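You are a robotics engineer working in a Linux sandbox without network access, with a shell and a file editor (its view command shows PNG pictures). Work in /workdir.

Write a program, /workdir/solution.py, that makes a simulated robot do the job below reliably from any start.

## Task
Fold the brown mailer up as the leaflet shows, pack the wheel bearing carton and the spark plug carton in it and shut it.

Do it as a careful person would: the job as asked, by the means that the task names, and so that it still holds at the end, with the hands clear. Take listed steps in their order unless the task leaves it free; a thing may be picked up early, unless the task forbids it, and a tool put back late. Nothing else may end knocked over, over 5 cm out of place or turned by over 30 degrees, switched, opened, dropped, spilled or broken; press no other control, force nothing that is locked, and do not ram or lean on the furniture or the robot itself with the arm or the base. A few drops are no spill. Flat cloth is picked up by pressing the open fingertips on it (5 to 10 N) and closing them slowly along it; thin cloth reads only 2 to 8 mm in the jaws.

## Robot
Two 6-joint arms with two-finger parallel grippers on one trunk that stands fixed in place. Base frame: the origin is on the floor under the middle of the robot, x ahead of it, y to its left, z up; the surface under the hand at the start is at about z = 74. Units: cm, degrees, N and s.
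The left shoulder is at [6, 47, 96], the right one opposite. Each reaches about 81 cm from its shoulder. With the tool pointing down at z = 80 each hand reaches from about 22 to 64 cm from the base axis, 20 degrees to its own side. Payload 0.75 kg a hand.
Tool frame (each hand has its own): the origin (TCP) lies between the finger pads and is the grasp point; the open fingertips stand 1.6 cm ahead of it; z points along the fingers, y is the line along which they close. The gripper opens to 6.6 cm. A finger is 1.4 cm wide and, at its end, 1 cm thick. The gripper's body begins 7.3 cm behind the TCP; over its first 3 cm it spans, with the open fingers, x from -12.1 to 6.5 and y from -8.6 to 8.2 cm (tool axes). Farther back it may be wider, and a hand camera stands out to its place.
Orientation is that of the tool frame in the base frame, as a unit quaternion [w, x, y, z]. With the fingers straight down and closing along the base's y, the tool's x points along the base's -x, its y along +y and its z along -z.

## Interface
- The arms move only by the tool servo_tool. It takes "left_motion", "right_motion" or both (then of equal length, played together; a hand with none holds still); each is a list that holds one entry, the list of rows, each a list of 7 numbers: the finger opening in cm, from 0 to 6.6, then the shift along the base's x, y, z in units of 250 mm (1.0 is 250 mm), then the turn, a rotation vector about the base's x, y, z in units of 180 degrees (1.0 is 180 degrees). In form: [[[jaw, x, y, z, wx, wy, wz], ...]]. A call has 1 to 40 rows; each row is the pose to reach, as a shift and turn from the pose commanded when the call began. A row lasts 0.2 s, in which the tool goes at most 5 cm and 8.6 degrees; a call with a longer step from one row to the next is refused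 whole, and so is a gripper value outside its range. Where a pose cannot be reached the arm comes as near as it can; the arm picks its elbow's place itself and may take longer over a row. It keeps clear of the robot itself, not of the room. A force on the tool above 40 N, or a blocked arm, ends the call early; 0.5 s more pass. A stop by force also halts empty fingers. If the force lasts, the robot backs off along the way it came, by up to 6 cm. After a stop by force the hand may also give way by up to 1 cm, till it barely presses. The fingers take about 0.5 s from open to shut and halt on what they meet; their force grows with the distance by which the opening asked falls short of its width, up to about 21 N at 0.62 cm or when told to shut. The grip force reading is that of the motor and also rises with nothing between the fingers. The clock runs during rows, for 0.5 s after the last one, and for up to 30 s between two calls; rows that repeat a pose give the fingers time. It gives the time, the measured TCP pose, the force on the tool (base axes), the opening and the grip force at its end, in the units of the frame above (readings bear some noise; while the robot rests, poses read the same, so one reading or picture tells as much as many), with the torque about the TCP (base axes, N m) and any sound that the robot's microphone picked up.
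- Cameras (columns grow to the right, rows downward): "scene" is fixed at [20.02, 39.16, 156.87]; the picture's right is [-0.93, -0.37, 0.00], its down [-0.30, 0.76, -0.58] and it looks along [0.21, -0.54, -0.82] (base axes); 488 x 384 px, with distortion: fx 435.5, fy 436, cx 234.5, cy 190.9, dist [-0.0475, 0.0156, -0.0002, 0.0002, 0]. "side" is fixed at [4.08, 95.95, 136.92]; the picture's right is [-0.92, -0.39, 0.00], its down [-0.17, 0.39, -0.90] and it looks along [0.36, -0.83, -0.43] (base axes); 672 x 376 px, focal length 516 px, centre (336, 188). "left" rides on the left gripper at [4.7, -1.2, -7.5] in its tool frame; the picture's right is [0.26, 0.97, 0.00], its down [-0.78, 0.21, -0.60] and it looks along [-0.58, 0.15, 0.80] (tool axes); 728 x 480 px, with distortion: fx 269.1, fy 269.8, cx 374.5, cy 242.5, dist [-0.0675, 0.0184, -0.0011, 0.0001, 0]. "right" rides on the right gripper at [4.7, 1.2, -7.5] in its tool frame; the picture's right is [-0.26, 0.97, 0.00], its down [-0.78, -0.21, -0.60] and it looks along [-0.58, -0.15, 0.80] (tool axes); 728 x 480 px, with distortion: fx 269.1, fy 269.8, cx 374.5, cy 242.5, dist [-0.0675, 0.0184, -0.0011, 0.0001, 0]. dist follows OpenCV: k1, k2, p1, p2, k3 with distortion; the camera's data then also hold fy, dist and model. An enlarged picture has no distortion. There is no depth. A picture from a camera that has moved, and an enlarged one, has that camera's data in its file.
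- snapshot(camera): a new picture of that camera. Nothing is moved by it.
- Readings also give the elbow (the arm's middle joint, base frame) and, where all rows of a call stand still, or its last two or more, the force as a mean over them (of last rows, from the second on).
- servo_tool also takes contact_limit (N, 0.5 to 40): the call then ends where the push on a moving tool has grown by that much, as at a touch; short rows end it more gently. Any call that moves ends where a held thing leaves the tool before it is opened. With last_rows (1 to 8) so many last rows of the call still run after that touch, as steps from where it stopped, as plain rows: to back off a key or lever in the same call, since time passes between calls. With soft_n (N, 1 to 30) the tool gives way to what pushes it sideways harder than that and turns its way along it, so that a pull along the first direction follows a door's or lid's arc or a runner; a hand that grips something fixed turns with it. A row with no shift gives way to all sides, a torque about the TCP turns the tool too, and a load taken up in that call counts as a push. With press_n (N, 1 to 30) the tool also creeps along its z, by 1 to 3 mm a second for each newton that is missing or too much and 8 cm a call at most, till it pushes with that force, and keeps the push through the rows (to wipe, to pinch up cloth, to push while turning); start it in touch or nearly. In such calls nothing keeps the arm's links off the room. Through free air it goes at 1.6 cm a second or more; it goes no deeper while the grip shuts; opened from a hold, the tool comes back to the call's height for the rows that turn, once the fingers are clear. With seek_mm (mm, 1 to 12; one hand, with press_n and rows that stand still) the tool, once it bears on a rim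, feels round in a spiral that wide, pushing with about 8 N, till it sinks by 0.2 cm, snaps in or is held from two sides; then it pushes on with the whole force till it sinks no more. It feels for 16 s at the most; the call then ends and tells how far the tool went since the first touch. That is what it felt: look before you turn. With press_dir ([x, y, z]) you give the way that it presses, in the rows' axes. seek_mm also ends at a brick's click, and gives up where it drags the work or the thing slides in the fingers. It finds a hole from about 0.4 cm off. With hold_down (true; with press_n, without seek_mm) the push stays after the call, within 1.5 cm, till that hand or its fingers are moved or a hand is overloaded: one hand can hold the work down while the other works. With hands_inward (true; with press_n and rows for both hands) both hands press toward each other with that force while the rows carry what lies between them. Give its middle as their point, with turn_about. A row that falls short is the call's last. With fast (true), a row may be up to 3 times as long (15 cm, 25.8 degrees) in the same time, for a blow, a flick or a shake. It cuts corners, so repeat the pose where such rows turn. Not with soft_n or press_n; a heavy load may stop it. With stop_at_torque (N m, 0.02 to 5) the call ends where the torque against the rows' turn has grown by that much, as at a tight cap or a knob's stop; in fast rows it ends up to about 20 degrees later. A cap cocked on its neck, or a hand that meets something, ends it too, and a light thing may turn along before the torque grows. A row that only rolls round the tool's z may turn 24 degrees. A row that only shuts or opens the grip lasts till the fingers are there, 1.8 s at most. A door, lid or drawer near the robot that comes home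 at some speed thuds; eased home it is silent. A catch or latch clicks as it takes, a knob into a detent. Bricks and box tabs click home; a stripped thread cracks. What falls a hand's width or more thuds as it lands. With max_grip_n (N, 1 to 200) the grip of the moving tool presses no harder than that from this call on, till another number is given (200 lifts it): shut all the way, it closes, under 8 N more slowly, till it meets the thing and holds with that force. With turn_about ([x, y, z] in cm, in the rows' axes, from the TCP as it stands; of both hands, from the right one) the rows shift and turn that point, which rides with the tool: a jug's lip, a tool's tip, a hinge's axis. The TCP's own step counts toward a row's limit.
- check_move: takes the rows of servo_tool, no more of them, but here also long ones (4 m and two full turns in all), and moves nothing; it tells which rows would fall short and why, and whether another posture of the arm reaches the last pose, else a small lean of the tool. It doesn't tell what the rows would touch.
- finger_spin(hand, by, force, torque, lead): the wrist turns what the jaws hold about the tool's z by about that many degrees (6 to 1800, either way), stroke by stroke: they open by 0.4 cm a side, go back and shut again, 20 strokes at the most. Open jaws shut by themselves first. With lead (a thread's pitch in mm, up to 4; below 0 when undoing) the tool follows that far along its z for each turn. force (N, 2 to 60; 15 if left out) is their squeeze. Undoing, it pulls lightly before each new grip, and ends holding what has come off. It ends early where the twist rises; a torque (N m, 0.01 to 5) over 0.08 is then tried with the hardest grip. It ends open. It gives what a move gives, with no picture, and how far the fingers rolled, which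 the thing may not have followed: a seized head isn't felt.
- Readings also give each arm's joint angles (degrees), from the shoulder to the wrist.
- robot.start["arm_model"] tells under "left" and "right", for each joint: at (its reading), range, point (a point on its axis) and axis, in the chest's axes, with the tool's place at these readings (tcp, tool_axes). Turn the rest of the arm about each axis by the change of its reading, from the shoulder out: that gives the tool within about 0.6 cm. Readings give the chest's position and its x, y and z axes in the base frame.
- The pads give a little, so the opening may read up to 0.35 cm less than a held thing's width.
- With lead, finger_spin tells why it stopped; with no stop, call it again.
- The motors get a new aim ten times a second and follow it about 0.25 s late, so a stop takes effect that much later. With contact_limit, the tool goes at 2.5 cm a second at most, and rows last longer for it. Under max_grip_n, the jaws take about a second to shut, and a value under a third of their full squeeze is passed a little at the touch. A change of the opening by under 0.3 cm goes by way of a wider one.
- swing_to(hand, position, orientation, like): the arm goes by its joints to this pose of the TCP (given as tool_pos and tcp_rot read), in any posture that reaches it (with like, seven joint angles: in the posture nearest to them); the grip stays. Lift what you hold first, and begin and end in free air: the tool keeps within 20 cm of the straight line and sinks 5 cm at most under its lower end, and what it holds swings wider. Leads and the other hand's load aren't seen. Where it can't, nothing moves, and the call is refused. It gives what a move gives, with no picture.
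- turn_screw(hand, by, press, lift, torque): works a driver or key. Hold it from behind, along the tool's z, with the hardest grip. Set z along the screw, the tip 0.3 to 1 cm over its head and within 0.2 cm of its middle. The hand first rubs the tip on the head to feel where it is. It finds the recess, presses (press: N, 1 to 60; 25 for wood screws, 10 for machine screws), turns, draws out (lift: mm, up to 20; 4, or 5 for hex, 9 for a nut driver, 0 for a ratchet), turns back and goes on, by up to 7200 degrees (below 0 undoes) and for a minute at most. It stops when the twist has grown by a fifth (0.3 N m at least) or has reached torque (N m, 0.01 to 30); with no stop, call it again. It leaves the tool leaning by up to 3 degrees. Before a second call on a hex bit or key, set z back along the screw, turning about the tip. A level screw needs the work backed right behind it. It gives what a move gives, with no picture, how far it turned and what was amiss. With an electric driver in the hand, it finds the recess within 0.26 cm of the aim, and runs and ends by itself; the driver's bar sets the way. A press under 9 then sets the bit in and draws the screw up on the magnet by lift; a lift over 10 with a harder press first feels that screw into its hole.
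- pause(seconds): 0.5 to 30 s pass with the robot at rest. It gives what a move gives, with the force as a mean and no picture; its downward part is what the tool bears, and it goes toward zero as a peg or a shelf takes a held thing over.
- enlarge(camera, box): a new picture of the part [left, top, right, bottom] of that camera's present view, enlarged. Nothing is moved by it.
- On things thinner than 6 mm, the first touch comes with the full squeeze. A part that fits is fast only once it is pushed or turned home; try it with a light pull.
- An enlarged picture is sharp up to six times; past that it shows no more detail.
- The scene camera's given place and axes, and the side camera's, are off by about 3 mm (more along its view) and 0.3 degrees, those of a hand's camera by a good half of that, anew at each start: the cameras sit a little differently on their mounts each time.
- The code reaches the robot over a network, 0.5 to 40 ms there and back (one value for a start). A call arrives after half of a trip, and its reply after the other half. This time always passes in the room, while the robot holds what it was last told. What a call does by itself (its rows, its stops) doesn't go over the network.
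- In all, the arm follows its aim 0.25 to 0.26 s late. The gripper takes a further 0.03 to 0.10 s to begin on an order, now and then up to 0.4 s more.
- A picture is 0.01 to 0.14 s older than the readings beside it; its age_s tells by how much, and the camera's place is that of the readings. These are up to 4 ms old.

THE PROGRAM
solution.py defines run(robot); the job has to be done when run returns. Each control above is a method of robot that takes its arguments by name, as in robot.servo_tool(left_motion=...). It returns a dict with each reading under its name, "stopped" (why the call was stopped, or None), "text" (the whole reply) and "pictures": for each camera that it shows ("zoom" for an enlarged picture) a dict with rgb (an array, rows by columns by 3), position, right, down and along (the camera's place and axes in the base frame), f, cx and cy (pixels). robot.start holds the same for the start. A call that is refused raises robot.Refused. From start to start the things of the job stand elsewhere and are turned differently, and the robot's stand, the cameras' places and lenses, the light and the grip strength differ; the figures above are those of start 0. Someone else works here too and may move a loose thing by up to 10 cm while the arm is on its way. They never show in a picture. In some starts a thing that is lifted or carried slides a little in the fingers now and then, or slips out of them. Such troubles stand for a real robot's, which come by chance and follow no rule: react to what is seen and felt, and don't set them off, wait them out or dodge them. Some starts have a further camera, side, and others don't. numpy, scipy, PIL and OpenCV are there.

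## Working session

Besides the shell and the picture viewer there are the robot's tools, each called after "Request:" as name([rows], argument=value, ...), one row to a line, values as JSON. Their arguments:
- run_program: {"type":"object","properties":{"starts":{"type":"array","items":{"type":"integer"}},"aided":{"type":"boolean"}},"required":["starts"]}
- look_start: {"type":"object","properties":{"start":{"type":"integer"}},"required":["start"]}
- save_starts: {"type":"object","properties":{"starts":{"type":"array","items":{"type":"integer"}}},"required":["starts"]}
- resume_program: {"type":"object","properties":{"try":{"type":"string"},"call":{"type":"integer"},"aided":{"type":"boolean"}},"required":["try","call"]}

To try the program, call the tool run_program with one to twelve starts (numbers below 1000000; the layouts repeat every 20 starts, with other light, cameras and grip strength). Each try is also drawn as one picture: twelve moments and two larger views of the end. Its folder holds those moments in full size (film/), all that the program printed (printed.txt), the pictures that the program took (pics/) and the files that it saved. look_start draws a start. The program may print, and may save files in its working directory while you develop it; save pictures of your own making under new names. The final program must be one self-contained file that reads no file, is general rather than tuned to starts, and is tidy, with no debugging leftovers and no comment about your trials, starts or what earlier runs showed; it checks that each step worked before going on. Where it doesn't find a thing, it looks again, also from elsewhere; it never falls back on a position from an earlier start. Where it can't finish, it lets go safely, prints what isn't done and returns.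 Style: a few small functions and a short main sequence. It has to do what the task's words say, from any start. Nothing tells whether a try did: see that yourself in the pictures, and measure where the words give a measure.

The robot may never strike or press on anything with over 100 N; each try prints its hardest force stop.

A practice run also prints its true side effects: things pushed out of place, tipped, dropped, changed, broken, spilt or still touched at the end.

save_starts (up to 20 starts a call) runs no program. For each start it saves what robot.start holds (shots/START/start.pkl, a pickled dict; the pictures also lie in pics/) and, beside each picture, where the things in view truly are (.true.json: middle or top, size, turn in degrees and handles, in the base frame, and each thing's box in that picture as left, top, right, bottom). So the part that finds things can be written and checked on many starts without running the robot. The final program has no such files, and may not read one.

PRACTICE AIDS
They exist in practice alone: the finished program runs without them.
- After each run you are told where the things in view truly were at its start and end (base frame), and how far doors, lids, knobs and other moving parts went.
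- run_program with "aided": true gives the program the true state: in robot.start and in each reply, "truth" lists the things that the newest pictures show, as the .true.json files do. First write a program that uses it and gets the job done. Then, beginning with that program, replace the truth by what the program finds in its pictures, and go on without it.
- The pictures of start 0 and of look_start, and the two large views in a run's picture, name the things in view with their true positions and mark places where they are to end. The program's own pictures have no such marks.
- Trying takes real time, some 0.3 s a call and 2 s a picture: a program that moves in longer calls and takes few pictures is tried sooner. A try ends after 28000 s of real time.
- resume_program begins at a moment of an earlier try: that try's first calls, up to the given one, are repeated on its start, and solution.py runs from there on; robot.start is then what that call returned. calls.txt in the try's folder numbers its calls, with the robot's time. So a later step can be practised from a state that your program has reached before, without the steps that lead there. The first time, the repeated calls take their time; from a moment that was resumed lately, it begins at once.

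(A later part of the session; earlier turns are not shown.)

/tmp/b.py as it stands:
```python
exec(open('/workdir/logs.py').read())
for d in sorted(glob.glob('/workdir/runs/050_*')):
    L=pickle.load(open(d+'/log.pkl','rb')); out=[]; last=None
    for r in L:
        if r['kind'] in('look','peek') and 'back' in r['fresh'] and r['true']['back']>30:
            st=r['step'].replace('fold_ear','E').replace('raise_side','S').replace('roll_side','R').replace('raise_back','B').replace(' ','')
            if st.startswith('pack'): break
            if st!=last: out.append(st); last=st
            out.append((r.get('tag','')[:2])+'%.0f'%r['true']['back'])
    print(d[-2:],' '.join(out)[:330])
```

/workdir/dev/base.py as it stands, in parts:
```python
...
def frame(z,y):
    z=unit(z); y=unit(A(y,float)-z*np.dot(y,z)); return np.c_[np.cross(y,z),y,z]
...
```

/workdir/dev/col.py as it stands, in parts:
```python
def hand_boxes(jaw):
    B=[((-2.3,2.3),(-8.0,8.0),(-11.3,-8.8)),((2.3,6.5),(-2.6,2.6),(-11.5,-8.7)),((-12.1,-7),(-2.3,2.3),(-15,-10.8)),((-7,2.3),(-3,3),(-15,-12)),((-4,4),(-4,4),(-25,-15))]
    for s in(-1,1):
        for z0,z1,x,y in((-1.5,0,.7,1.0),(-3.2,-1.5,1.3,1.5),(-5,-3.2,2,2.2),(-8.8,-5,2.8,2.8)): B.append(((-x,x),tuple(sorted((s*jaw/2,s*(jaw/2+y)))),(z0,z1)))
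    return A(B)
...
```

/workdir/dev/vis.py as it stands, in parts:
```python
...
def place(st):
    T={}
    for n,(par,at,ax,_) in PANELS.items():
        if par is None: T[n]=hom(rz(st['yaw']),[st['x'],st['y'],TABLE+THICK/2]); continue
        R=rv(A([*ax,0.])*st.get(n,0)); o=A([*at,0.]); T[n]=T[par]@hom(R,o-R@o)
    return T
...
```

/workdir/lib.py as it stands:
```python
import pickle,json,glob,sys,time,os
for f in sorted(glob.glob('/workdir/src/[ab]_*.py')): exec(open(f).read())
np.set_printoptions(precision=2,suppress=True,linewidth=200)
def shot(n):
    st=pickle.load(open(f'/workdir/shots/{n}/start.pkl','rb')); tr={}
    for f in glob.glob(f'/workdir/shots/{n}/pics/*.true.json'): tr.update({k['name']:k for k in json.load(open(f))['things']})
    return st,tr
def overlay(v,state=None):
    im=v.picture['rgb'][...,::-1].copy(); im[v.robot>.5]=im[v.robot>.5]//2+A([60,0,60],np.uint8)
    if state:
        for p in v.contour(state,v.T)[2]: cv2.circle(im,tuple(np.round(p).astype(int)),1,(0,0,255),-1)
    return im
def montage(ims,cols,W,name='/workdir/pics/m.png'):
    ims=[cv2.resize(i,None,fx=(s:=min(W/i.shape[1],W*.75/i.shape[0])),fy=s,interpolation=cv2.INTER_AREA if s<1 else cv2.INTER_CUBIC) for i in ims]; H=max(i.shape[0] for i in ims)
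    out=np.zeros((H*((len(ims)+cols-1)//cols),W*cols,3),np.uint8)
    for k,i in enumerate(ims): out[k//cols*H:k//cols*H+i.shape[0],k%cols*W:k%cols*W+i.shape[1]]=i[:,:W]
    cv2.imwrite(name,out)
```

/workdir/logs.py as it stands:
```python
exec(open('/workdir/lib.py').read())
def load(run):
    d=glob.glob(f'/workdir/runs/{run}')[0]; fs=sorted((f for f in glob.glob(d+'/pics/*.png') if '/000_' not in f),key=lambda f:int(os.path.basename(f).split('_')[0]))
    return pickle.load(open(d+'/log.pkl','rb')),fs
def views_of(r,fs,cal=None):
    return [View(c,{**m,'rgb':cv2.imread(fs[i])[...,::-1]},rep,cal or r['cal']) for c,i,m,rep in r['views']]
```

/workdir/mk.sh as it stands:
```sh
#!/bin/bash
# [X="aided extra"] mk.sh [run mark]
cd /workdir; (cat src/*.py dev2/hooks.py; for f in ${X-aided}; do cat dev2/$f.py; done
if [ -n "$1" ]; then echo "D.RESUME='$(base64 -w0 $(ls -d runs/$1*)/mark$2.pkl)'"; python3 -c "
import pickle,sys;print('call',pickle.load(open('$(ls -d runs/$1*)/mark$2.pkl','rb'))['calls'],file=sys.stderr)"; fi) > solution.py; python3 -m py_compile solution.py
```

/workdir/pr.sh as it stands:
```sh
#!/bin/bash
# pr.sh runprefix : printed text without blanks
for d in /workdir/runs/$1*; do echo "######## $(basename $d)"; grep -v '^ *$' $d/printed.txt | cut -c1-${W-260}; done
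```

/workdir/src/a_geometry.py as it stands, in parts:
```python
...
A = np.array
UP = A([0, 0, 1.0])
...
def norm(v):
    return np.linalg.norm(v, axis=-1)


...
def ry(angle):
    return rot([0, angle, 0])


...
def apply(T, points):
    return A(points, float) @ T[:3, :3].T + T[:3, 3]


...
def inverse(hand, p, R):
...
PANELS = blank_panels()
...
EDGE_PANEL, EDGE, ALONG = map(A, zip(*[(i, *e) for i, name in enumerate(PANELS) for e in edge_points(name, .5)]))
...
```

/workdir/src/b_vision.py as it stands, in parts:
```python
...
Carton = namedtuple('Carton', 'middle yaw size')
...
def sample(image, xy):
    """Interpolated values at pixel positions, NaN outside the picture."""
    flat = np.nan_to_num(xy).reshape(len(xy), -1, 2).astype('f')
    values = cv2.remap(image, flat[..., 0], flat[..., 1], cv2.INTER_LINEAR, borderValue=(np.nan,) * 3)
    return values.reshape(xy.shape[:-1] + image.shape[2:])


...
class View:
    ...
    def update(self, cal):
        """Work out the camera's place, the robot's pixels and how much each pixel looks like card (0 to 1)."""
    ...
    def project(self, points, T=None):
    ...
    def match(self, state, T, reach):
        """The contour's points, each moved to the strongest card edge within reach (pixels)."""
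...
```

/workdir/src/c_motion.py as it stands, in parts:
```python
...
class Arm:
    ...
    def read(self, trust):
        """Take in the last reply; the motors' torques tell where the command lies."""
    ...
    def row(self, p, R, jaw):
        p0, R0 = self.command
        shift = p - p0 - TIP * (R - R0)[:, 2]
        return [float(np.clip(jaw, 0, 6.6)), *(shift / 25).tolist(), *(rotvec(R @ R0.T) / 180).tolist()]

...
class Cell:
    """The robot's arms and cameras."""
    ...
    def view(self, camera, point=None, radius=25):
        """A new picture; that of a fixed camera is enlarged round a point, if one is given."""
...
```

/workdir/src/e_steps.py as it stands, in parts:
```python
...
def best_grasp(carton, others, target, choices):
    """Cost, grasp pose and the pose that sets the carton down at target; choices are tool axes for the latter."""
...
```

```bash
cd /workdir; cat > /tmp/g.py <<'EOF'
exec(open('/workdir/logs.py').read())
for f in sorted(glob.glob('/workdir/src/[cde]_*.py')): exec(open(f).read())
L,fs=load('052_start31')
rs=[r for r in L if r['kind']=='cartons' and 'spark' in r['step']]
ims=[overlay(v) for v in views_of(rs[2],fs)]
c=Carton(*rs[2]['found']); print(c)
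choices = [ry(lean) @ frame(-UP, [x, 0, 0]) for lean in range(-30, 31, 10) for x in (-1, 1)]
cost,(p,R),rest=best_grasp(c,[],A([47,-27,74.1]),choices); print(cost,p,R,inverse('right',p,R))
for b in hand_boxes(4.4)[:5]:
    C=A(list(product(*b)))@R.T+p; print(C.min(0),C.max(0))
im=cv2.imread('/workdir/runs/052_start31/pics/000_scene.png')
montage([im]+ims,2,560)
EOF
python3 /tmp/g.py; ls runs/052_start31/film; grep -h "robot's body" runs/0[45]*/printed.txt | wc -l; grep -l "robot's body" runs/0[45]*/printed.txt
```

```text
Carton(middle=array([ 23.27, -23.83,  74.  ]), yaw=np.float64(70.28571428571428), size=(8.8, 2.2, 2.0))
-7.114025805213828 [ 23.27 -23.83  74.9 ] [[-0.34 -0.94  0.  ]
 [-0.94  0.34  0.  ]
 [ 0.    0.   -1.  ]] [ 53.3   17.21 134.35   0.    28.43 -16.98]
[ 18.63 -30.83  83.6 ] [ 24.94 -25.12  86.4 ]
[ 14.96 -28.7   83.7 ] [ 31.57 -18.97  86.2 ]
[ 23.46 -18.02  85.7 ] [ 29.51 -11.67  89.9 ]
[ 19.67 -27.01  86.9 ] [ 28.45 -16.23  89.9 ]
[ 18.15 -28.95  86.9 ] [ 28.38 -18.72  99.9 ]
00_0s.png
01_48s.png
02_89s.png
03_131s.png
04_195s.png
05_278s.png
06_434s.png
07_590s.png
08_728s.png
09_899s.png
10_1027s.png
11_1251s.png
97
runs/046_start17/printed.txt
runs/049_start23/printed.txt
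runs/049_start26/printed.txt
runs/049_start32/printed.txt
runs/050_start32/printed.txt
runs/050_start33/printed.txt
runs/050_start34/printed.txt
runs/051_start25/printed.txt
runs/052_start26/printed.txt
runs/052_start31/printed.txt
```

View /workdir/pics/m.png

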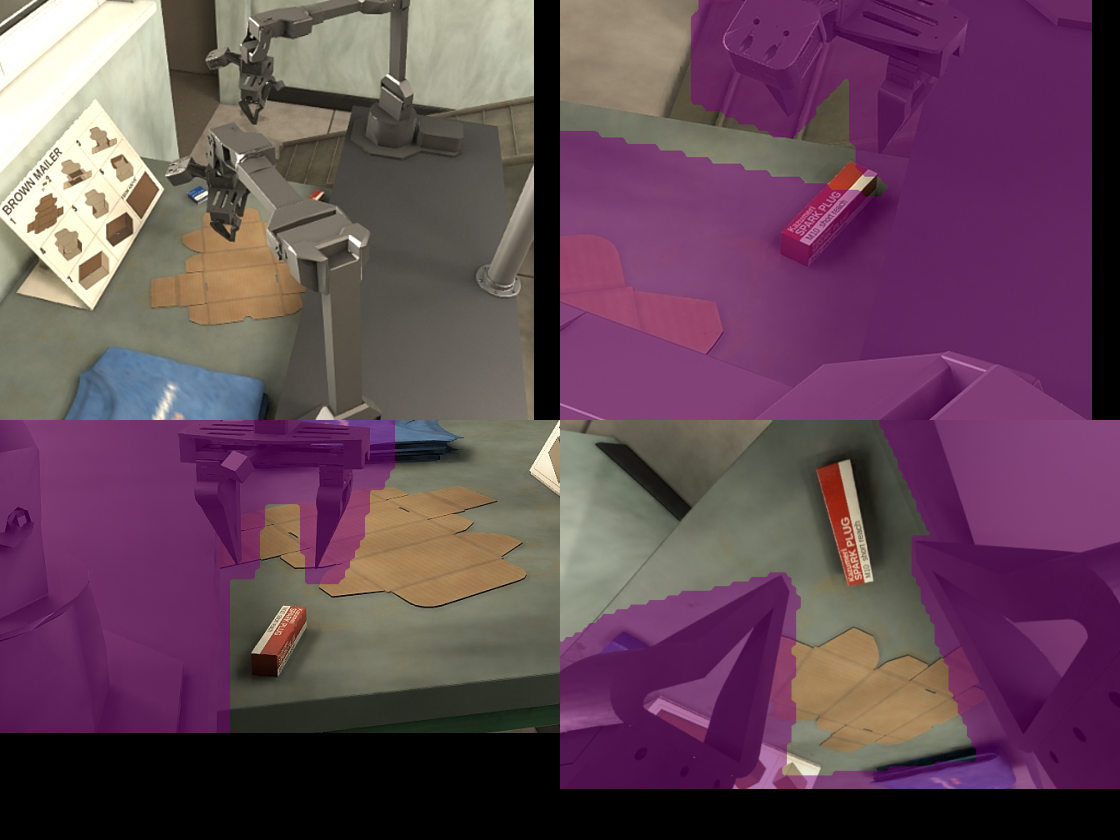

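```bash
cd /workdir; for d in runs/05[02]_*; do grep -v '^ *$' $d/printed.txt | awk -v d=${d: -11} '/^=====/{s=$3} /out of reach/{print d, s, $0}' ; done | grep -v '052_start31 set_aside\|roll_side\[-1\]' | sed -E 's/ +/ /g; s/hand out of reach, approached as far as the arm can://; s/TEXT//' | cut -c1-170; cat > dev2/probe.py <<'EOF'
def run(robot):
    cell = Cell(robot); arm = cell.right
    def chk(p, R, jaw=4.4):
        r = robot.check_move(right_motion=[[arm.row(p, R, jaw)]]); return r
    R = A([[-.34, -.94, 0], [-.94, .34, 0], [0, 0, -1]]); R = frame(R[:, 2], R[:, 0])
    r = chk(A([23.3, -23.8, 74.9]), R); print(r.keys(), r['text'][:500]); print(chk(A([30, -23.8, 74.9]), R)['text'][:300])
    for y in (-24, -5):
      for name, R in (('y-close', frame(-UP, [-1, 0, 0])), ('y-close2', frame(-UP, [1, 0, 0])), ('x-close', frame(-UP, [0, -1, 0])), ('x-close 15', ry(15) @ frame(-UP, [0, -1, 0]))):
        out = []
        for z in (74.5, 75.5, 76.5, 77.5, 79):
            lo, hi = 14, 34
            for _ in range(6):
                m = (lo + hi) / 2
                if 'short by' in chk(A([m, y, z]), R)['text']: lo = m
                else: hi = m
            out.append(round(hi, 1))
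        print(y, name, out)
    print(' \n' * 1200)
EOF
X="probe" ./mk.sh
```

```text
050_start32 raise_front[]  t257 ["right  row 5 (row 5: the arm would meet the robot's body; short by 0.3 cm and 0.0 degrees)"]
050_start33 raise_front[]  t230 ["right  row 6 (row 6: the arm would meet the robot's body; short by 0.4 cm and 0.0 degrees)"]
050_start34 raise_front[]  t292 ["right  row 6 (row 6: the arm would meet the robot's body; short by 0.7 cm and 0.0 degrees)"]
050_start36 pack['wheel  t932 ['right  row 7 (row 7: the arm is stretched; short by 2.2 cm and 1.0 degrees)']
052_start26 raise_front[]  t254 ["right  row 5 (row 5: the arm would meet the robot's body; short by 0.3 cm and 0.0 degrees)"]
```

Request:
run_program(starts=[31], aided=true)

```text
start 31: the program ran to its end; ended at 0 s after 242 calls; force stops 0; side effects: none; picture: runs/053_start31/film.png
truly, at the start (base frame, cm): brown mailer middle [33.5, 6.5, 74.1], turned -157.0 degrees; wheel bearing carton middle [52.8, -19.2, 74.8], turned -123.0 degrees; brown mailer inside top [33.6, 6.1, 74.2], turned -157.0 degrees; spark plug carton middle [22.8, -23.7, 75.0], turned -111.0 degrees; brown mailer front wall middle [30.5, 13.4, 74.1], turned to 0.0 degrees (shut 90.0, open 0.0); brown mailer left front ear middle [40.0, 17.3, 74.1], turned to -0.0 degrees (shut 90.0, open 0.0); brown mailer left outer wall middle [44.1, 11.1, 74.1], turned to -0.0 degrees (shut 90.0, open 0.0); brown mailer right front ear middle [21.1, 9.2, 74.1], turned to -0.0 degrees (shut 90.0, open 0.0); brown mailer back wall middle [36.4, -0.4, 74.1], turned to -0.0 degrees (shut 90.0, open 0.0); brown mailer left wall top middle [47.0, 12.3, 74.1], turned to -0.0 degrees (shut 90.0, open 0.0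); brown mailer right outer wall middle [22.8, 2.0, 74.1], turned to -0.0 degrees (shut 90.0, open 0.0); brown mailer left back ear middle [45.8, 3.8, 74.1], turned to 0.0 degrees (shut 90.0, open 0.0); brown mailer left inner wall middle [49.9, 13.5, 74.1], turned to -0.0 degrees (shut 90.0, open 0.0); brown mailer tuck flap middle [42.2, -13.8, 74.1], turned to -0.0 degrees (shut 90.0, open 0.0); brown mailer right wall top middle [19.9, 0.7, 74.1], turned to -0.0 degrees (shut 90.0, open 0.0); brown mailer right back ear middle [26.9, -4.3, 74.1], turned to 0.0 degrees (shut 90.0, open 0.0)
truly, at the end (base frame, cm): brown mailer middle [33.5, 6.5, 74.1], turned -157.0 degrees; wheel bearing carton middle [52.8, -19.2, 74.8], turned -123.0 degrees; brown mailer inside top [33.6, 6.1, 74.2], turned -157.0 degrees; spark plug carton middle [22.8, -23.7, 75.0], turned -111.0 degrees; brown mailer front wall middle [30.5, 13.4, 74.1], turned to 0.0 degrees (shut 90.0, open 0.0); brown mailer left front ear middle [40.0, 17.3, 74.1], turned to -0.0 degrees (shut 90.0, open 0.0); brown mailer left outer wall middle [44.1, 11.1, 74.1], turned to -0.0 degrees (shut 90.0, open 0.0); brown mailer right front ear middle [21.1, 9.2, 74.1], turned to -0.0 degrees (shut 90.0, open 0.0); brown mailer back wall middle [36.4, -0.4, 74.1], turned to -0.0 degrees (shut 90.0, open 0.0); brown mailer left wall top middle [47.0, 12.3, 74.1], turned to -0.0 degrees (shut 90.0, open 0.0); brown mailer right outer wall middle [22.8, 2.0, 74.1], turned to -0.0 degrees (shut 90.0, open 0.0); brown mailer left back ear middle [45.8, 3.8, 74.1], turned to 0.0 degrees (shut 90.0, open 0.0); brown mailer left inner wall middle [49.9, 13.5, 74.1], turned to -0.0 degrees (shut 90.0, open 0.0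); brown mailer tuck flap middle [42.2, -13.8, 74.1], turned to -0.0 degrees (shut 90.0, open 0.0); brown mailer right wall top middle [19.9, 0.7, 74.1], turned to -0.0 degrees (shut 90.0, open 0.0); brown mailer right back ear middle [26.9, -4.3, 74.1], turned to 0.0 degrees (shut 90.0, open 0.0)
truly, parts that move: brown mailer front wall turns from 90 (shut) to 0 (open) degrees: 0 at the start, 0 to 0 on the way, 0 at the end; brown mailer left front ear turns from 90 (shut) to 0 (open) degrees: -0 at the start, -0 to -0 on the way, -0 at the end; brown mailer left outer wall turns from 90 (shut) to 0 (open) degrees: -0 at the start, -0 to -0 on the way, -0 at the end; brown mailer right front ear turns from 90 (shut) to 0 (open) degrees: -0 at the start, -0 to -0 on the way, -0 at the end; brown mailer back wall turns from 90 (shut) to 0 (open) degrees: -0 at the start, -0 to -0 on the way, -0 at the end; brown mailer left wall top turns from 90 (shut) to 0 (open) degrees: -0 at the start, -0 to -0 on the way, -0 at the end; brown mailer right outer wall turns from 90 (shut) to 0 (open) degrees: -0 at the start, -0 to -0 on the way, -0 at the end; brown mailer left back ear turns from 90 (shut) to 0 (open) degrees: 0 at the start, 0 to 0 on the way, 0 at the end
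19.6, 19.6]
-5 x-close [25.2, 23.7, 23.7, 23.4, 23.4]
-5 x-close 15 [22.4, 22.4, 22.4, 22.4, 21.8]
```

```bash
cd /workdir; W=600 ./pr.sh 053
```

```text
######## 053_start31
dict_keys(['stopped', 'text', 'right hand would fall short', 'truth', 'pictures']) right hand would fall short: row 1 (row 1: the arm would meet the robot's body; short by 2.4 cm and 5.0 degrees; no clear posture reaches the last pose from here; it does with the tool turned by [-6.0, 14.0, 0.0] degrees about the base axes)
every row is in reach
-24 y-close [23.4, 20.2, 20.2, 19.0, 19.0]
-24 y-close2 [20.6, 20.6, 20.6, 19.6, 19.6]
-24 x-close [25.2, 23.7, 23.7, 23.4, 23.4]
-24 x-close 15 [22.4, 22.4, 22.4, 22.4, 21.8]
-5 y-close [23.4, 20.6, 20.2, 20.2, 19.0]
-5 y-close2 [20.6, 20.6, 20.6, 19.6, 19.6]
-5 x-close [25.2, 23.7, 23.7, 23.4, 23.4]
-5 x-close 15 [22.4, 22.4, 22.4, 22.4, 21.8]
```

```bash
cd /workdir; grep -n "stopped\|35[0-9]\.[0-9] s\|34[0-9]\.[0-9] s" runs/052_start34/calls.txt | head -20 | cut -c1-100; W=150 ./pr.sh 052_start31 | sed -n '/===== 13/,/===== 14/p' | sed -E 's/ +/ /g'; cat > /tmp/g.py <<'EOF'
exec(open('/workdir/logs.py').read())
ims=[]
for run,step,t in (('052_start21','roll_side[-1]',725),('052_start31','roll_side[1]',None)):
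    L,fs=load(run)
    rs=[r for r in L if r['kind']=='look' and r['step']==step]
    r=[r for r in rs if abs(r['t']-t)<1][0] if t else rs[1]
    vs=views_of(r,fs); print(r['t'],[v.camera for v in vs]); ims+=[overlay(v,r['found']) for v in vs]
montage(ims,3,460)
EOF
python3 /tmp/g.py
```

```text
242:242 340.2 s servo_tool
243:243 340.3 s enlarge
244:244 340.4 s enlarge
245:245 340.4 s snapshot
246:246 340.5 s snapshot
247:247 343.1 s servo_tool
248:248 344.2 s servo_tool
249:249 345.9 s servo_tool
250:250 353.9 s servo_tool
251:251 355.7 s servo_tool
252:252 356.6 s servo_tool
253:253 358.9 s servo_tool
===== 13 roll_side[1] call 547 t848
 .pushed t858 [l0.7/10N/j0.1 r0.2/15N/j0.0] Rtop=6 Rwin=11 Linn=84 Ltop=95 
 .released t865 [l0.7/10N/j0.1 r0.0/15N/j0.0] 
 look a87 t871 [l0.7/9N/j0.1] Ltop=89 Linn=90 Rtop=1 Rwin=4 
 # way 15
 .before t877 [l0.7/9N/j0.1 r0.2/6N/j0.0] Rtop=6 Rwin=10 Linn=85 Ltop=95 
 TEXT t887 ['stopped in row 40 (right hand): the held thing left the tool; the commanded pose is now the measured one']
 TEXT t889 ['stopped in row 3 (right hand): the held thing left the tool; the commanded pose is now the measured one']
 .down 12 t892 [l0.7/2N/j0.1 r2.9/31N/j1.2] Rtop=87 Rfe=95 Rinn=80 Rwin=63 Rout=91 x=38.0 y=1.5 
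 TEXT t899 ['heard: click']
 .down 20 t899 [l0.7/4N/j0.1 r2.5/35N/j0.6] Rtop=91 Rfe=90 Rinn=90 
 look a51 t908 [l0.7/1N/j0.1] back=88 tuck=-17 Ltop=89 Linn=90 Lwin=18 Rout=86 Rwin=5 x=39.3 yaw=-94 e0.8,0.1,-5 !Lwin=1
roll_side [1]: the mailer is not seen well enough
 look a94 t922 [] back=83 tuck=-8 Lwin=-2 Rout=91 Rwin=57 x=38.5 yaw=-89 !tuck=0
===== 13 roll_side[1] call 596 t922
 look a96 t922 [] !tuck=0
===== 14 pack['wheel bearing carton'] call 600 t922
725.2 ['scene', 'side', 'left']
907.9 ['scene', 'side', 'right']
```

View /workdir/pics/m.png

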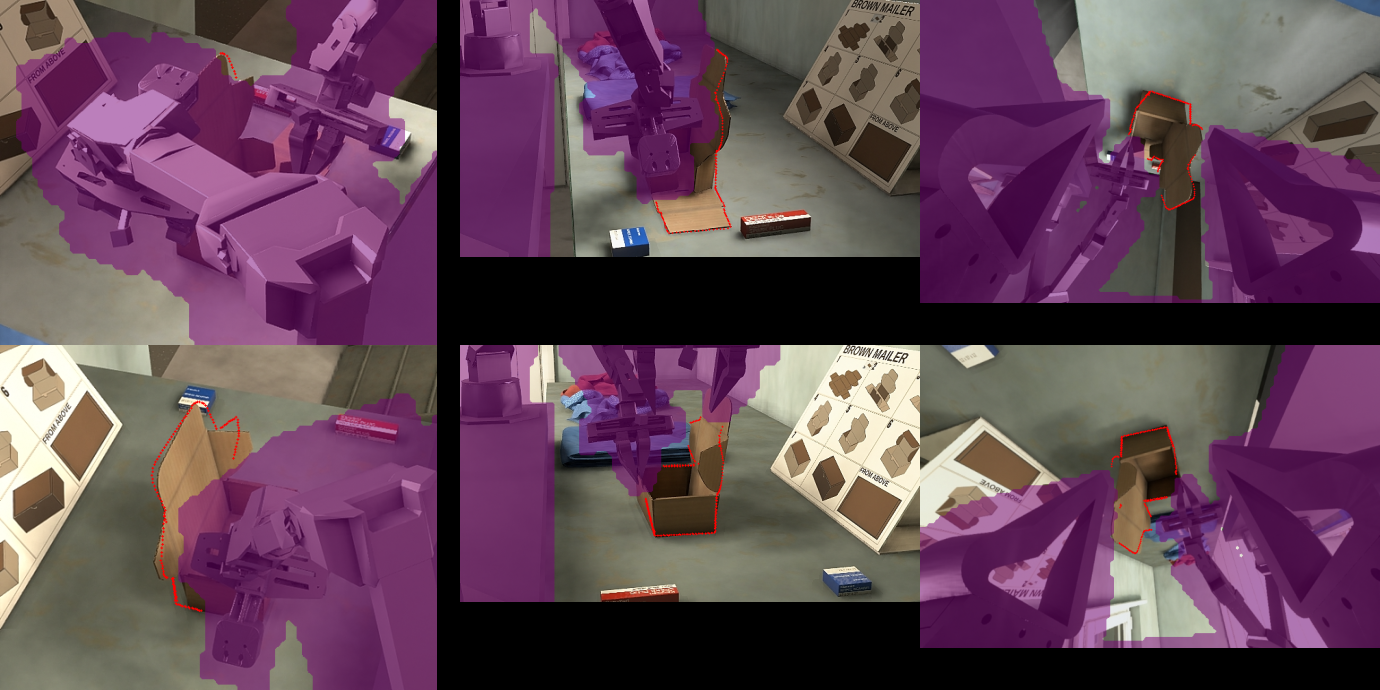

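```bash
cd /workdir; cat > dev2/et2.py <<'EOF'
exec(open('/workdir/logs.py').read())
import re
def contrasts(view, state, name):
    free = (EDGE_PANEL == [*PANELS].index(name)) & (abs(EDGE[:, :2]) > [8.8, 5.2]).all(1)
    def contrast(angle):
        T = place({**state, name: angle})[name]
        at, ahead = (view.project(apply(T, EDGE[free] + d * ALONG[free])) for d in (0, .05))
        normal = (ahead - at)[:, ::-1] * [1, -1] / norm(ahead - at)[:, None]
        shade = np.log(sample(view.rgb, at[:, None] + normal[:, None] * np.arange(-2, 3)[:, None]).sum(-1) + 30)
        return np.nan_to_num(np.minimum(np.ptp(shade, axis=1) / .2, 1), nan=.5).mean()
    return max(map(contrast, range(-10, 66, 3))), max(map(contrast, range(77, 108, 3)))
ims=[]
for d in sorted(glob.glob('/workdir/runs/05[02]*')):
    run=os.path.basename(d); L,fs=load(run); out=[]
    for i,r in enumerate(L):
        m=re.match(r'fold_ear\[(.*), (.*)\]',r['step'])
        if m and r['kind']=='look' and any('ear' in c for c in r['changed']) and len(r['changed'])==1:
            n=r['changed'][0]; v=views_of(r,fs)[-1]; a,b=contrasts(v,r['found'],n); tr=r['true'][n]
            out.append('%s%.0f/%.0f'%('!' if tr<70 else '',a*100,b*100))
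            if n=='right back ear' and (tr<70 or len(ims)<6 and run[-2:] in('20','22','23','24')):
                im=v.picture['rgb'][...,::-1].copy(); T=place(r['found'])['base']; c=v.project(apply(T,[9,3,3])).astype(int)
                im=cv2.resize(im[max(c[1]-55,0):c[1]+55,max(c[0]-70,0):c[0]+70],None,fx=3,fy=3,interpolation=cv2.INTER_CUBIC); im=np.clip(im*1.8,0,255).astype('u1'); cv2.putText(im,run[2:3]+run[-2:]+' %.0f'%tr,(5,20),0,.7,(255,255,255),2); ims.append(im)
    print(run[2:3],run[-2:],*out,end=' | ')
montage(ims,3,420)
EOF
python3 dev2/et2.py
```

```text
0 21 74/76 64/84 67/95 82/86 | 0 23 72/88 72/97 59/61 73/63 | 0 24 80/85 64/88 74/91 72/91 | 0 25 89/100 !96/26 75/96 42/58 70/53 | 0 27 69/100 73/95 53/100 78/74 | 0 29 84/95 68/98 57/80 69/81 | 0 32 81/91 61/100 81/78 66/86 | 0 33 85/100 78/89 69/85 73/91 | 0 34 93/91 61/98 61/64 68/76 | 0 35 86/100 77/98 51/68 72/73 | 0 36 83/100 73/91 67/86 77/72 | 0 37 92/97 57/100 69/90 74/85 | 2 20 80/100 71/99 49/49 70/73 | 2 21 73/75 58/77 61/82 76/89 | 2 22 80/98 53/100 67/90 64/91 | 2 25 83/100 70/99 43/51 71/47 | 2 26 92/99 77/93 63/60 66/98 | 2 28 80/97 62/100 66/75 67/92 | 2 30 78/100 68/83 73/62 55/100 | 2 31 66/95 58/100 63/81 54/90 | 2 34 88/92 63/100 59/77 66/72 | 2 37 92/96 59/96 68/89 71/85 | 2 38 90/100 81/89 63/62 71/96 | 2 39 78/100 78/95 54/90 78/89 | 
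```

View /workdir/pics/m.png

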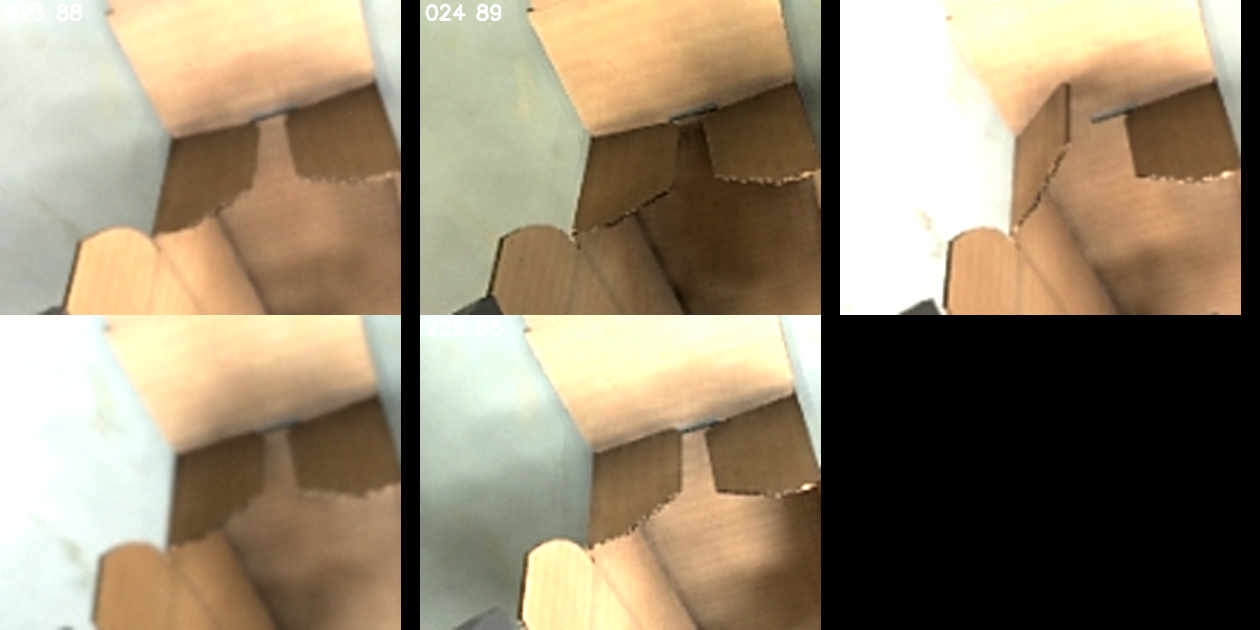

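```bash
cd /workdir; cat > /tmp/g.py <<'EOF'
exec(open('/workdir/logs.py').read())
L,fs=load('052_start21'); ims=[]
for r in L:
    if r['kind']=='look' and round(r['t']) in (501,534,547):
        v=[v for v in views_of(r,fs) if v.camera=='right'][0]; print(r['t'],'right back ear' in r['fresh'],r['true']['right back ear'],r['true']['back'])
        im=v.picture['rgb'][...,::-1].copy(); T=place(r['found'])['base']; c=v.project(apply(T,[9,3,3])).astype(int)
        im=cv2.resize(im[max(c[1]-55,0):c[1]+55,max(c[0]-70,0):c[0]+70],None,fx=3,fy=3,interpolation=cv2.INTER_CUBIC); ims.append(np.clip(im*1.5,0,255).astype('u1'))
montage(ims,3,420)
EOF
python3 /tmp/g.py
```

```text
501.1 False 1.7368774972141794 87.7
534.5 True 91.7 92.4
547.1 True 55.4 91.2358747615356
```

View /workdir/pics/m.png

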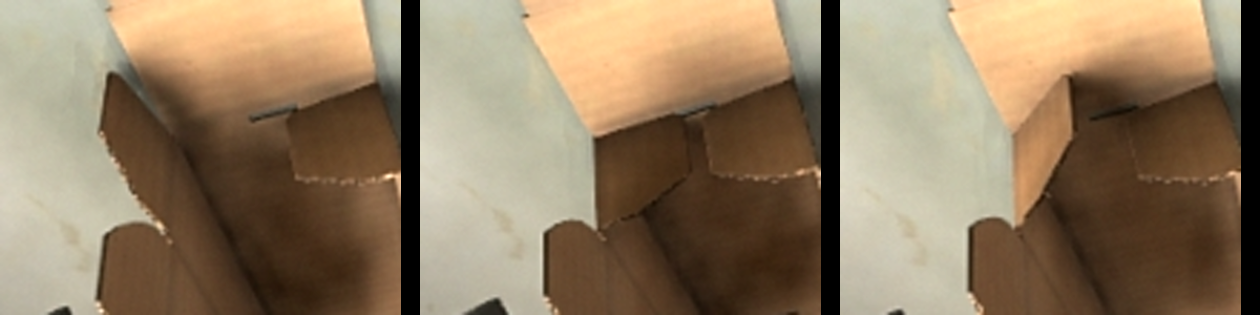

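```bash
cd /workdir; sed -i 's/050_/052_/' /tmp/b.py; python3 /tmp/b.py | cut -c1-150 | sed -E 's/E\[[^]]*\]/E/g'; for s in 28 30; do W=135 ./pr.sh 052_start$s | sed -n '/===== 11/,/===== 12/p' | grep -v '\.\(pushed\|released\)' | sed -E 's/ +/ /g; s/the force on the tool passed its limit//; s/\(the readings.*//; s/ r0\.[^]]*\]/]/' | head -24; done
```

```text
20 B[] 130 bo141 pr146 E 91 86 86 E 86 E 86 85 85 E 82 S[-1] 82 R[-1] be82 do82 82 S[1] 82 82 82 R[1] pu87 re87 87 be87 81
21 B[] 132 bo140 pr146 E 92 88 88 E 92 E 92 91 91 E 84 S[-1] 84 R[-1] pu92 re92 92 be92 do83 83 S[1] 83 83 82 R[1] pu84 re84 8
22 B[] 132 bo142 pr148 E 92 88 88 E 87 E 87 86 86 E 82 S[-1] 82 R[-1] pu92 re92 92 be92 82 82 pu91 re91 91 be91 91 90 pu91 re9
25 B[] 132 bo141 pr146 E 90 87 87 E 92 E 92 89 89 E 83 S[-1] 82 R[-1] pu92 re91 91 be91 90 88 pu92 re86 86 be86 do73 do72 to70
26 B[] 134 bo144 pr149 E 92 87 87 E 82 E 82 82 82 E 84 S[-1] 84 R[-1] pu92 re92 92 be92 82 82 pu91 re91 91 be91 90 89 pu91 re9
28 B[] 132 bo142 pr147 E 92 87 86 E 82 E 82 82 82 E 83 S[-1] 83 R[-1] pu92 re92 92 be92 81 81 pu91 re91 91 be91 90 90 pu91 re9
30 B[] 134 bo142 pr148 E 92 88 88 E 86 E 86 86 86 E 84 S[-1] 84 R[-1] pu92 re92 92 be92 82 82 pu92 re91 91 be91 do89 89 88 pu9
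31 B[] 131 bo139 pr146 E 90 86 86 E 83 E 83 82 82 E 83 S[-1] 83 R[-1] pu92 re91 91 be91 do91 91 S[1] 90 90 90 R[1] pu90 re90 9
34 B[] 135 bo141 pr147 E 92 88 88 E 86 E 86 85 85 E 84 S[-1] 84 R[-1] be84 do85 85 S[1] 85 85 85 R[1] pu87 re87 87 be87 82
37 B[] 134 bo141 pr146 E 91 87 87 E 88 E 87 87 87 E 83 S[-1] 83 R[-1] be83 do83 83 S[1] 83 83 83 R[1] pu87 re87 87 be87 84
38 B[] 136 bo140 pr146 E 91 88 88 E 85 E 85 85 85 E 84 S[-1] 84 R[-1] pu92 re92 92 be92 do82 82 S[1] 82 82 82 R[1] pu87 re87 8
39 B[] 134 bo140 pr146 E 91 88 88 E 85 E 85 84 84 E 84 S[-1] 84 R[-1] pu92 re92 92 be92 86 85 pu92 re92 92 be92 91 90 pu92 re9
===== 11 roll_side[-1] call 370 t639
 look a94 t663 [r0.8/11N/j0.1] Rfe=90 x=37.8 !Rfe=79
 # way 15
 .before t670 [l0.2/5N/j0.0] Rfe=79 x=37.2 
roll_side [-1]: FORCED abort
 look a69 t702 [] front=79 back=82 lid=-2 Lout=79 Linn=5 Lfe=48 Lwin=9 Rout=4 Rfe=90 x=38.4 yaw=-93 !Rfe=75 !Ltop=44 !Lfe=92 !Lout=49
===== 11 roll_side[-1] call 406 t702
 look a70 t712 [r0.2/5N/j3.0] front=83 !Rfe=75 !Lfe=92 !Lout=49
 look a69 t720 [r0.9/16N/j0.1] front=88 x=37.6 yaw=-91 !Rfe=75 !Lfe=92 !Lout=49
 look a78 t745 [r0.9/13N/j0.1] Lout=79 Ltop=5 Linn=5 Rfe=90 x=37.7 !Rfe=75 !Lfe=92 !Lout=49
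 # way 15
 .before t751 [l0.2/5N/j0.0] Rfe=75 Ltop=44 Linn=11 x=37.1 
 TEXT t762 ['stopped in row 2 (left hand):  at 50 N 
roll_side [-1]: stopped in row 2 (left hand):  at 50 N 
 look a87 t785 [] Lout=83 Ltop=6 Linn=6 Lfe=80 Rinn=-5 Rfe=90 x=38.1 y=-4.2 !Rfe=75 !Ltop=50 !Lout=51
===== 11 roll_side[-1] call 459 t785
 look a81 t795 [r0.2/5N/j3.0] !Rfe=75 !Lfe=92
 look a81 t800 [r0.8/15N/j0.1] x=37.3 y=-3.8 !Rfe=75 !Lfe=92
 look a82 t823 [r0.8/13N/j0.1] Lout=82 Ltop=6 Linn=6 Rfe=90 x=37.4 !Rfe=75 !Lfe=92
 # way 15
 .before t829 [l0.3/6N/j0.0] Rfe=75 Ltop=50 Rinn=-0 Linn=11 x=36.7 
 TEXT t840 ['stopped in row 2 (left hand):  at 42 N 
roll_side [-1]: stopped in row 2 (left hand):  at 42 N 
 look a87 t862 [] Ltop=8 Rinn=-5 Rfe=89 x=37.5 !Rfe=75 !Ltop=55 !Lout=51
===== 11 roll_side[-1] call 488 t768
 look a71 t792 [r0.7/13N/j0.2] Lout=43 Ltop=-1 x=38.1 !Lfe=77
 # way 15
 .before t798 [l0.2/6N/j0.0] Ltop=37 x=38.7 
roll_side [-1]: FORCED abort
 look a94 t832 [] back=82 tuck=-6 Ltop=-1 Linn=58 x=38.2 !Linn=17 !Ltop=43
===== 11 roll_side[-1] call 524 t832
 look a90 t842 [r0.2/6N/j3.0] !Lfe=81
 look a86 t850 [r0.7/16N/j0.2] x=37.6 y=-3.6 !Lfe=81
 look a95 t875 [r0.7/11N/j0.2] Ltop=-1 Linn=58 x=37.6 !Lfe=81
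 # way 15
 .before t881 [l0.1/5N/j0.0] Linn=17 Ltop=43 x=38.1 
 TEXT t896 ['stopped in row 9 (left hand):  at 40 N 
 .down 12 t896 [l0.0/5N/j0.1] Ltop=96 Lout=88 x=38.5 yaw=-92 
 TEXT t899 ['stopped in row 14 (left hand):  at 40 N 
roll_side [-1]: stopped in row 14 (left hand):  at 40 N 
 look a95 t922 [] tuck=3 Lout=66 Ltop=1 Linn=60 x=38.0 !Linn=18 !Ltop=54 !Lout=50
===== 11 roll_side[-1] call 582 t922
 look a90 t932 [r0.4/4N/j3.1] 
 look a88 t939 [r0.6/17N/j0.2] x=37.5 
 look a81 t962 [r0.6/12N/j0.2] Lout=65 Ltop=1 Linn=60 x=37.7 
 # way 11
 .before t968 [l0.5/6N/j6.6] Linn=18 Ltop=54 Lout=47 Lfe=83 x=38.3 
 TEXT t979 ['heard: click']
```

```bash
cd /workdir; c(){ sed -E 's/ +/ /g; s/the force on the tool passed its limit//; s/\(the readings.*//'; }; W=135 ./pr.sh 052_start28 | sed -n '/===== 5/,/===== 8/p' | c;  W=135 ./pr.sh 052_start25 | sed -n '/===== 6/,/===== 8/p' | c; W=135 ./pr.sh 052_start30 | sed -n '/===== 8/,/===== 11/p' | c; cat > /tmp/b3.py <<'EOF'
exec(open('/workdir/logs.py').read())
for d in sorted(glob.glob('/workdir/runs/05[02]_*')):
    L=pickle.load(open(d+'/log.pkl','rb')); r=[r for r in L if r['kind']=='look' and r['step']=='raise_side[-1]'][0]; T={}
    for q in L:
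        if q['kind'] in('look','peek'): T.update({k:q['true'][k] for k in q['fresh']})
        if q is r: break
    print(d[-9]+d[-2:],*['%.0f'%T.get(k,-99) for k in ('right front ear','right back ear','left front ear','left back ear','left outer','left top')],end=' | ')
EOF
python3 /tmp/b3.py
```

```text
===== 5 raise_back[] call 228 t314
 look a97 t314 [] 
 look a95 t320 [l0.1/5N/j0.0] 
 look a93 t355 [r0.3/6N/j0.1] back=131 lid=10 Rwin=-11 x=35.2 
 .both t368 [l0.6/12N/j0.0 r0.3/2N/j0.1] lid=-3 back=142 x=34.7 
 .pressed t372 [l0.8/11N/j0.0 r0.3/13N/j4.0] back=147 Rwin=0 Lbe=-10 x=34.3 y=-1.7 
 look a88 t422 [] front=76 back=90 lid=3 Lbe=1 x=34.9 !Rbe=-13 !Lbe=-13
===== 6 fold_ear[1, -1] call 274 t422
 look a86 t432 [l0.1/4N/j3.0] !Lbe=-13
 look a82 t439 [l0.8/16N/j0.1] front=87 tuck=-5 x=37.8 y=0.8 yaw=-89 !Lbe=-13
 look a85 t472 [l0.8/10N/j0.1] Rfe=90 x=38.3 !Rfe=79 !Lbe=-13
===== 7 fold_ear[1, 1] call 299 t472
 look a85 t505 [l0.8/8N/j0.1] back=83 Rbe=90 !Rfe=79 !Lbe=-13
===== 8 fold_ear[-1, -1] call 311 t505
===== 6 fold_ear[1, -1] call 241 t383
 look a85 t393 [l0.2/5N/j3.0] !Lbe=-12
 look a86 t401 [l0.8/16N/j0.1] front=87 x=37.6 y=0.9 yaw=-90 !Lbe=-12
 look a88 t434 [l0.8/14N/j0.1] Rfe=90 x=38.0 !Lbe=-12 !Rfe=78
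===== 7 fold_ear[1, 1] call 267 t434
 look a79 t467 [l0.8/13N/j0.1] tuck=8 Rbe=91 x=38.3 y=1.4 yaw=-88 !Lbe=-12 !Rfe=78 !tuck=-0
===== 8 fold_ear[-1, -1] call 279 t467
===== 8 fold_ear[-1, -1] call 429 t636
 look a90 t648 [] back=86 y=0.7 !Lbe=-13
 look a89 t658 [r0.4/5N/j3.0] 
 look a84 t666 [r0.7/16N/j0.1] y=-3.9 
 look a88 t699 [r0.7/13N/j0.1] Lfe=90 x=38.2 !Lfe=77
===== 9 fold_ear[-1, 1] call 463 t699
 look a93 t733 [r0.7/12N/j0.1] Lbe=90 !Lfe=77
===== 10 raise_side[-1] call 475 t733
 look a68 t768 [r0.7/14N/j0.2] Lout=43 !Lfe=78
===== 11 roll_side[-1] call 488 t768
021 93 89 91 91 44 1 | 023 92 88 93 87 44 -0 | 024 93 89 92 91 45 1 | 025 91 87 92 92 46 -0 | 027 80 90 92 84 45 -0 | 029 79 89 92 89 45 -0 | 032 92 84 92 88 44 0 | 033 92 88 93 88 44 1 | 034 91 90 90 88 44 0 | 035 92 88 92 88 45 0 | 036 92 86 93 88 45 -0 | 037 91 88 92 90 45 0 | 220 92 87 91 90 44 0 | 221 93 55 92 89 45 0 | 222 93 86 91 91 45 -0 | 225 78 55 92 91 46 -0 | 226 90 91 91 91 0 0 | 228 79 91 92 90 45 0 | 230 92 88 78 89 0 0 | 231 92 88 92 88 44 0 | 234 92 86 92 88 0 0 | 237 92 83 92 90 45 0 | 238 78 86 92 88 0 -0 | 239 92 89 91 89 0 0 | 
```

```bash
cd /workdir; cat dev2/vt.py; nproc; df -h /workdir | tail -1; du -sh runs
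```

```text
exec(open('/workdir/logs.py').read())
import multiprocessing as mp
def short(k): return ''.join(w[0].upper() if w in SIDE else w[:1] if len(k.split()) == 3 else w[:3] for w in k.split()) if ' ' in k else k
def one(a):
    run,i=a; L,fs=load(run); r=L[i]; vs=views_of(r,fs)
    off=r['true'].copy()
    exp=dict(r['expected'])
    for k in ('front','back'):
        if k not in r['changed']: exp[k]=r['true'][k] if k in r['fresh'] else exp[k]
    s0=search(vs,exp,r['changed'])
    st,ag=measure(vs,exp,r['cal'],r['changed'])
    return run,i,r['step'],ag,exp,s0,st,r['true'],r['fresh'],r['holder']
if __name__=='__main__':
    jobs=[]
    for run in sys.argv[1].split(','):
        run='049_start'+run if len(run)<3 else run
        L,fs=load(run); jobs+=[(run,i) for i,r in enumerate(L) if r['kind']=='look' and (len(sys.argv)<3 or re.search(sys.argv[2],r['step']))]
    with mp.Pool(os.cpu_count()) as p: R=p.map(one,jobs)
    for run,i,step,ag,exp,s0,st,tr,fresh,h in R:
        bad=[k for k in CREASES if abs(st[k]-tr[k])>(6 if k[-3:] not in ('top','ner') else 20) and k in fresh]
        if bad: print(run[-2:],i,step[:14],h,'ag%.2f'%ag,'%.1f %.1f'%(st['x']-tr['x'],st['y']-tr['y']),' '.join('%s:%d>%d>%d(%d)'%(short(k),exp[k],s0[k],st[k],tr[k]) for k in bad))
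    print(len(R))
2
/dev/vda        252G  5.6G   76G   7% /
4.1G	runs
```

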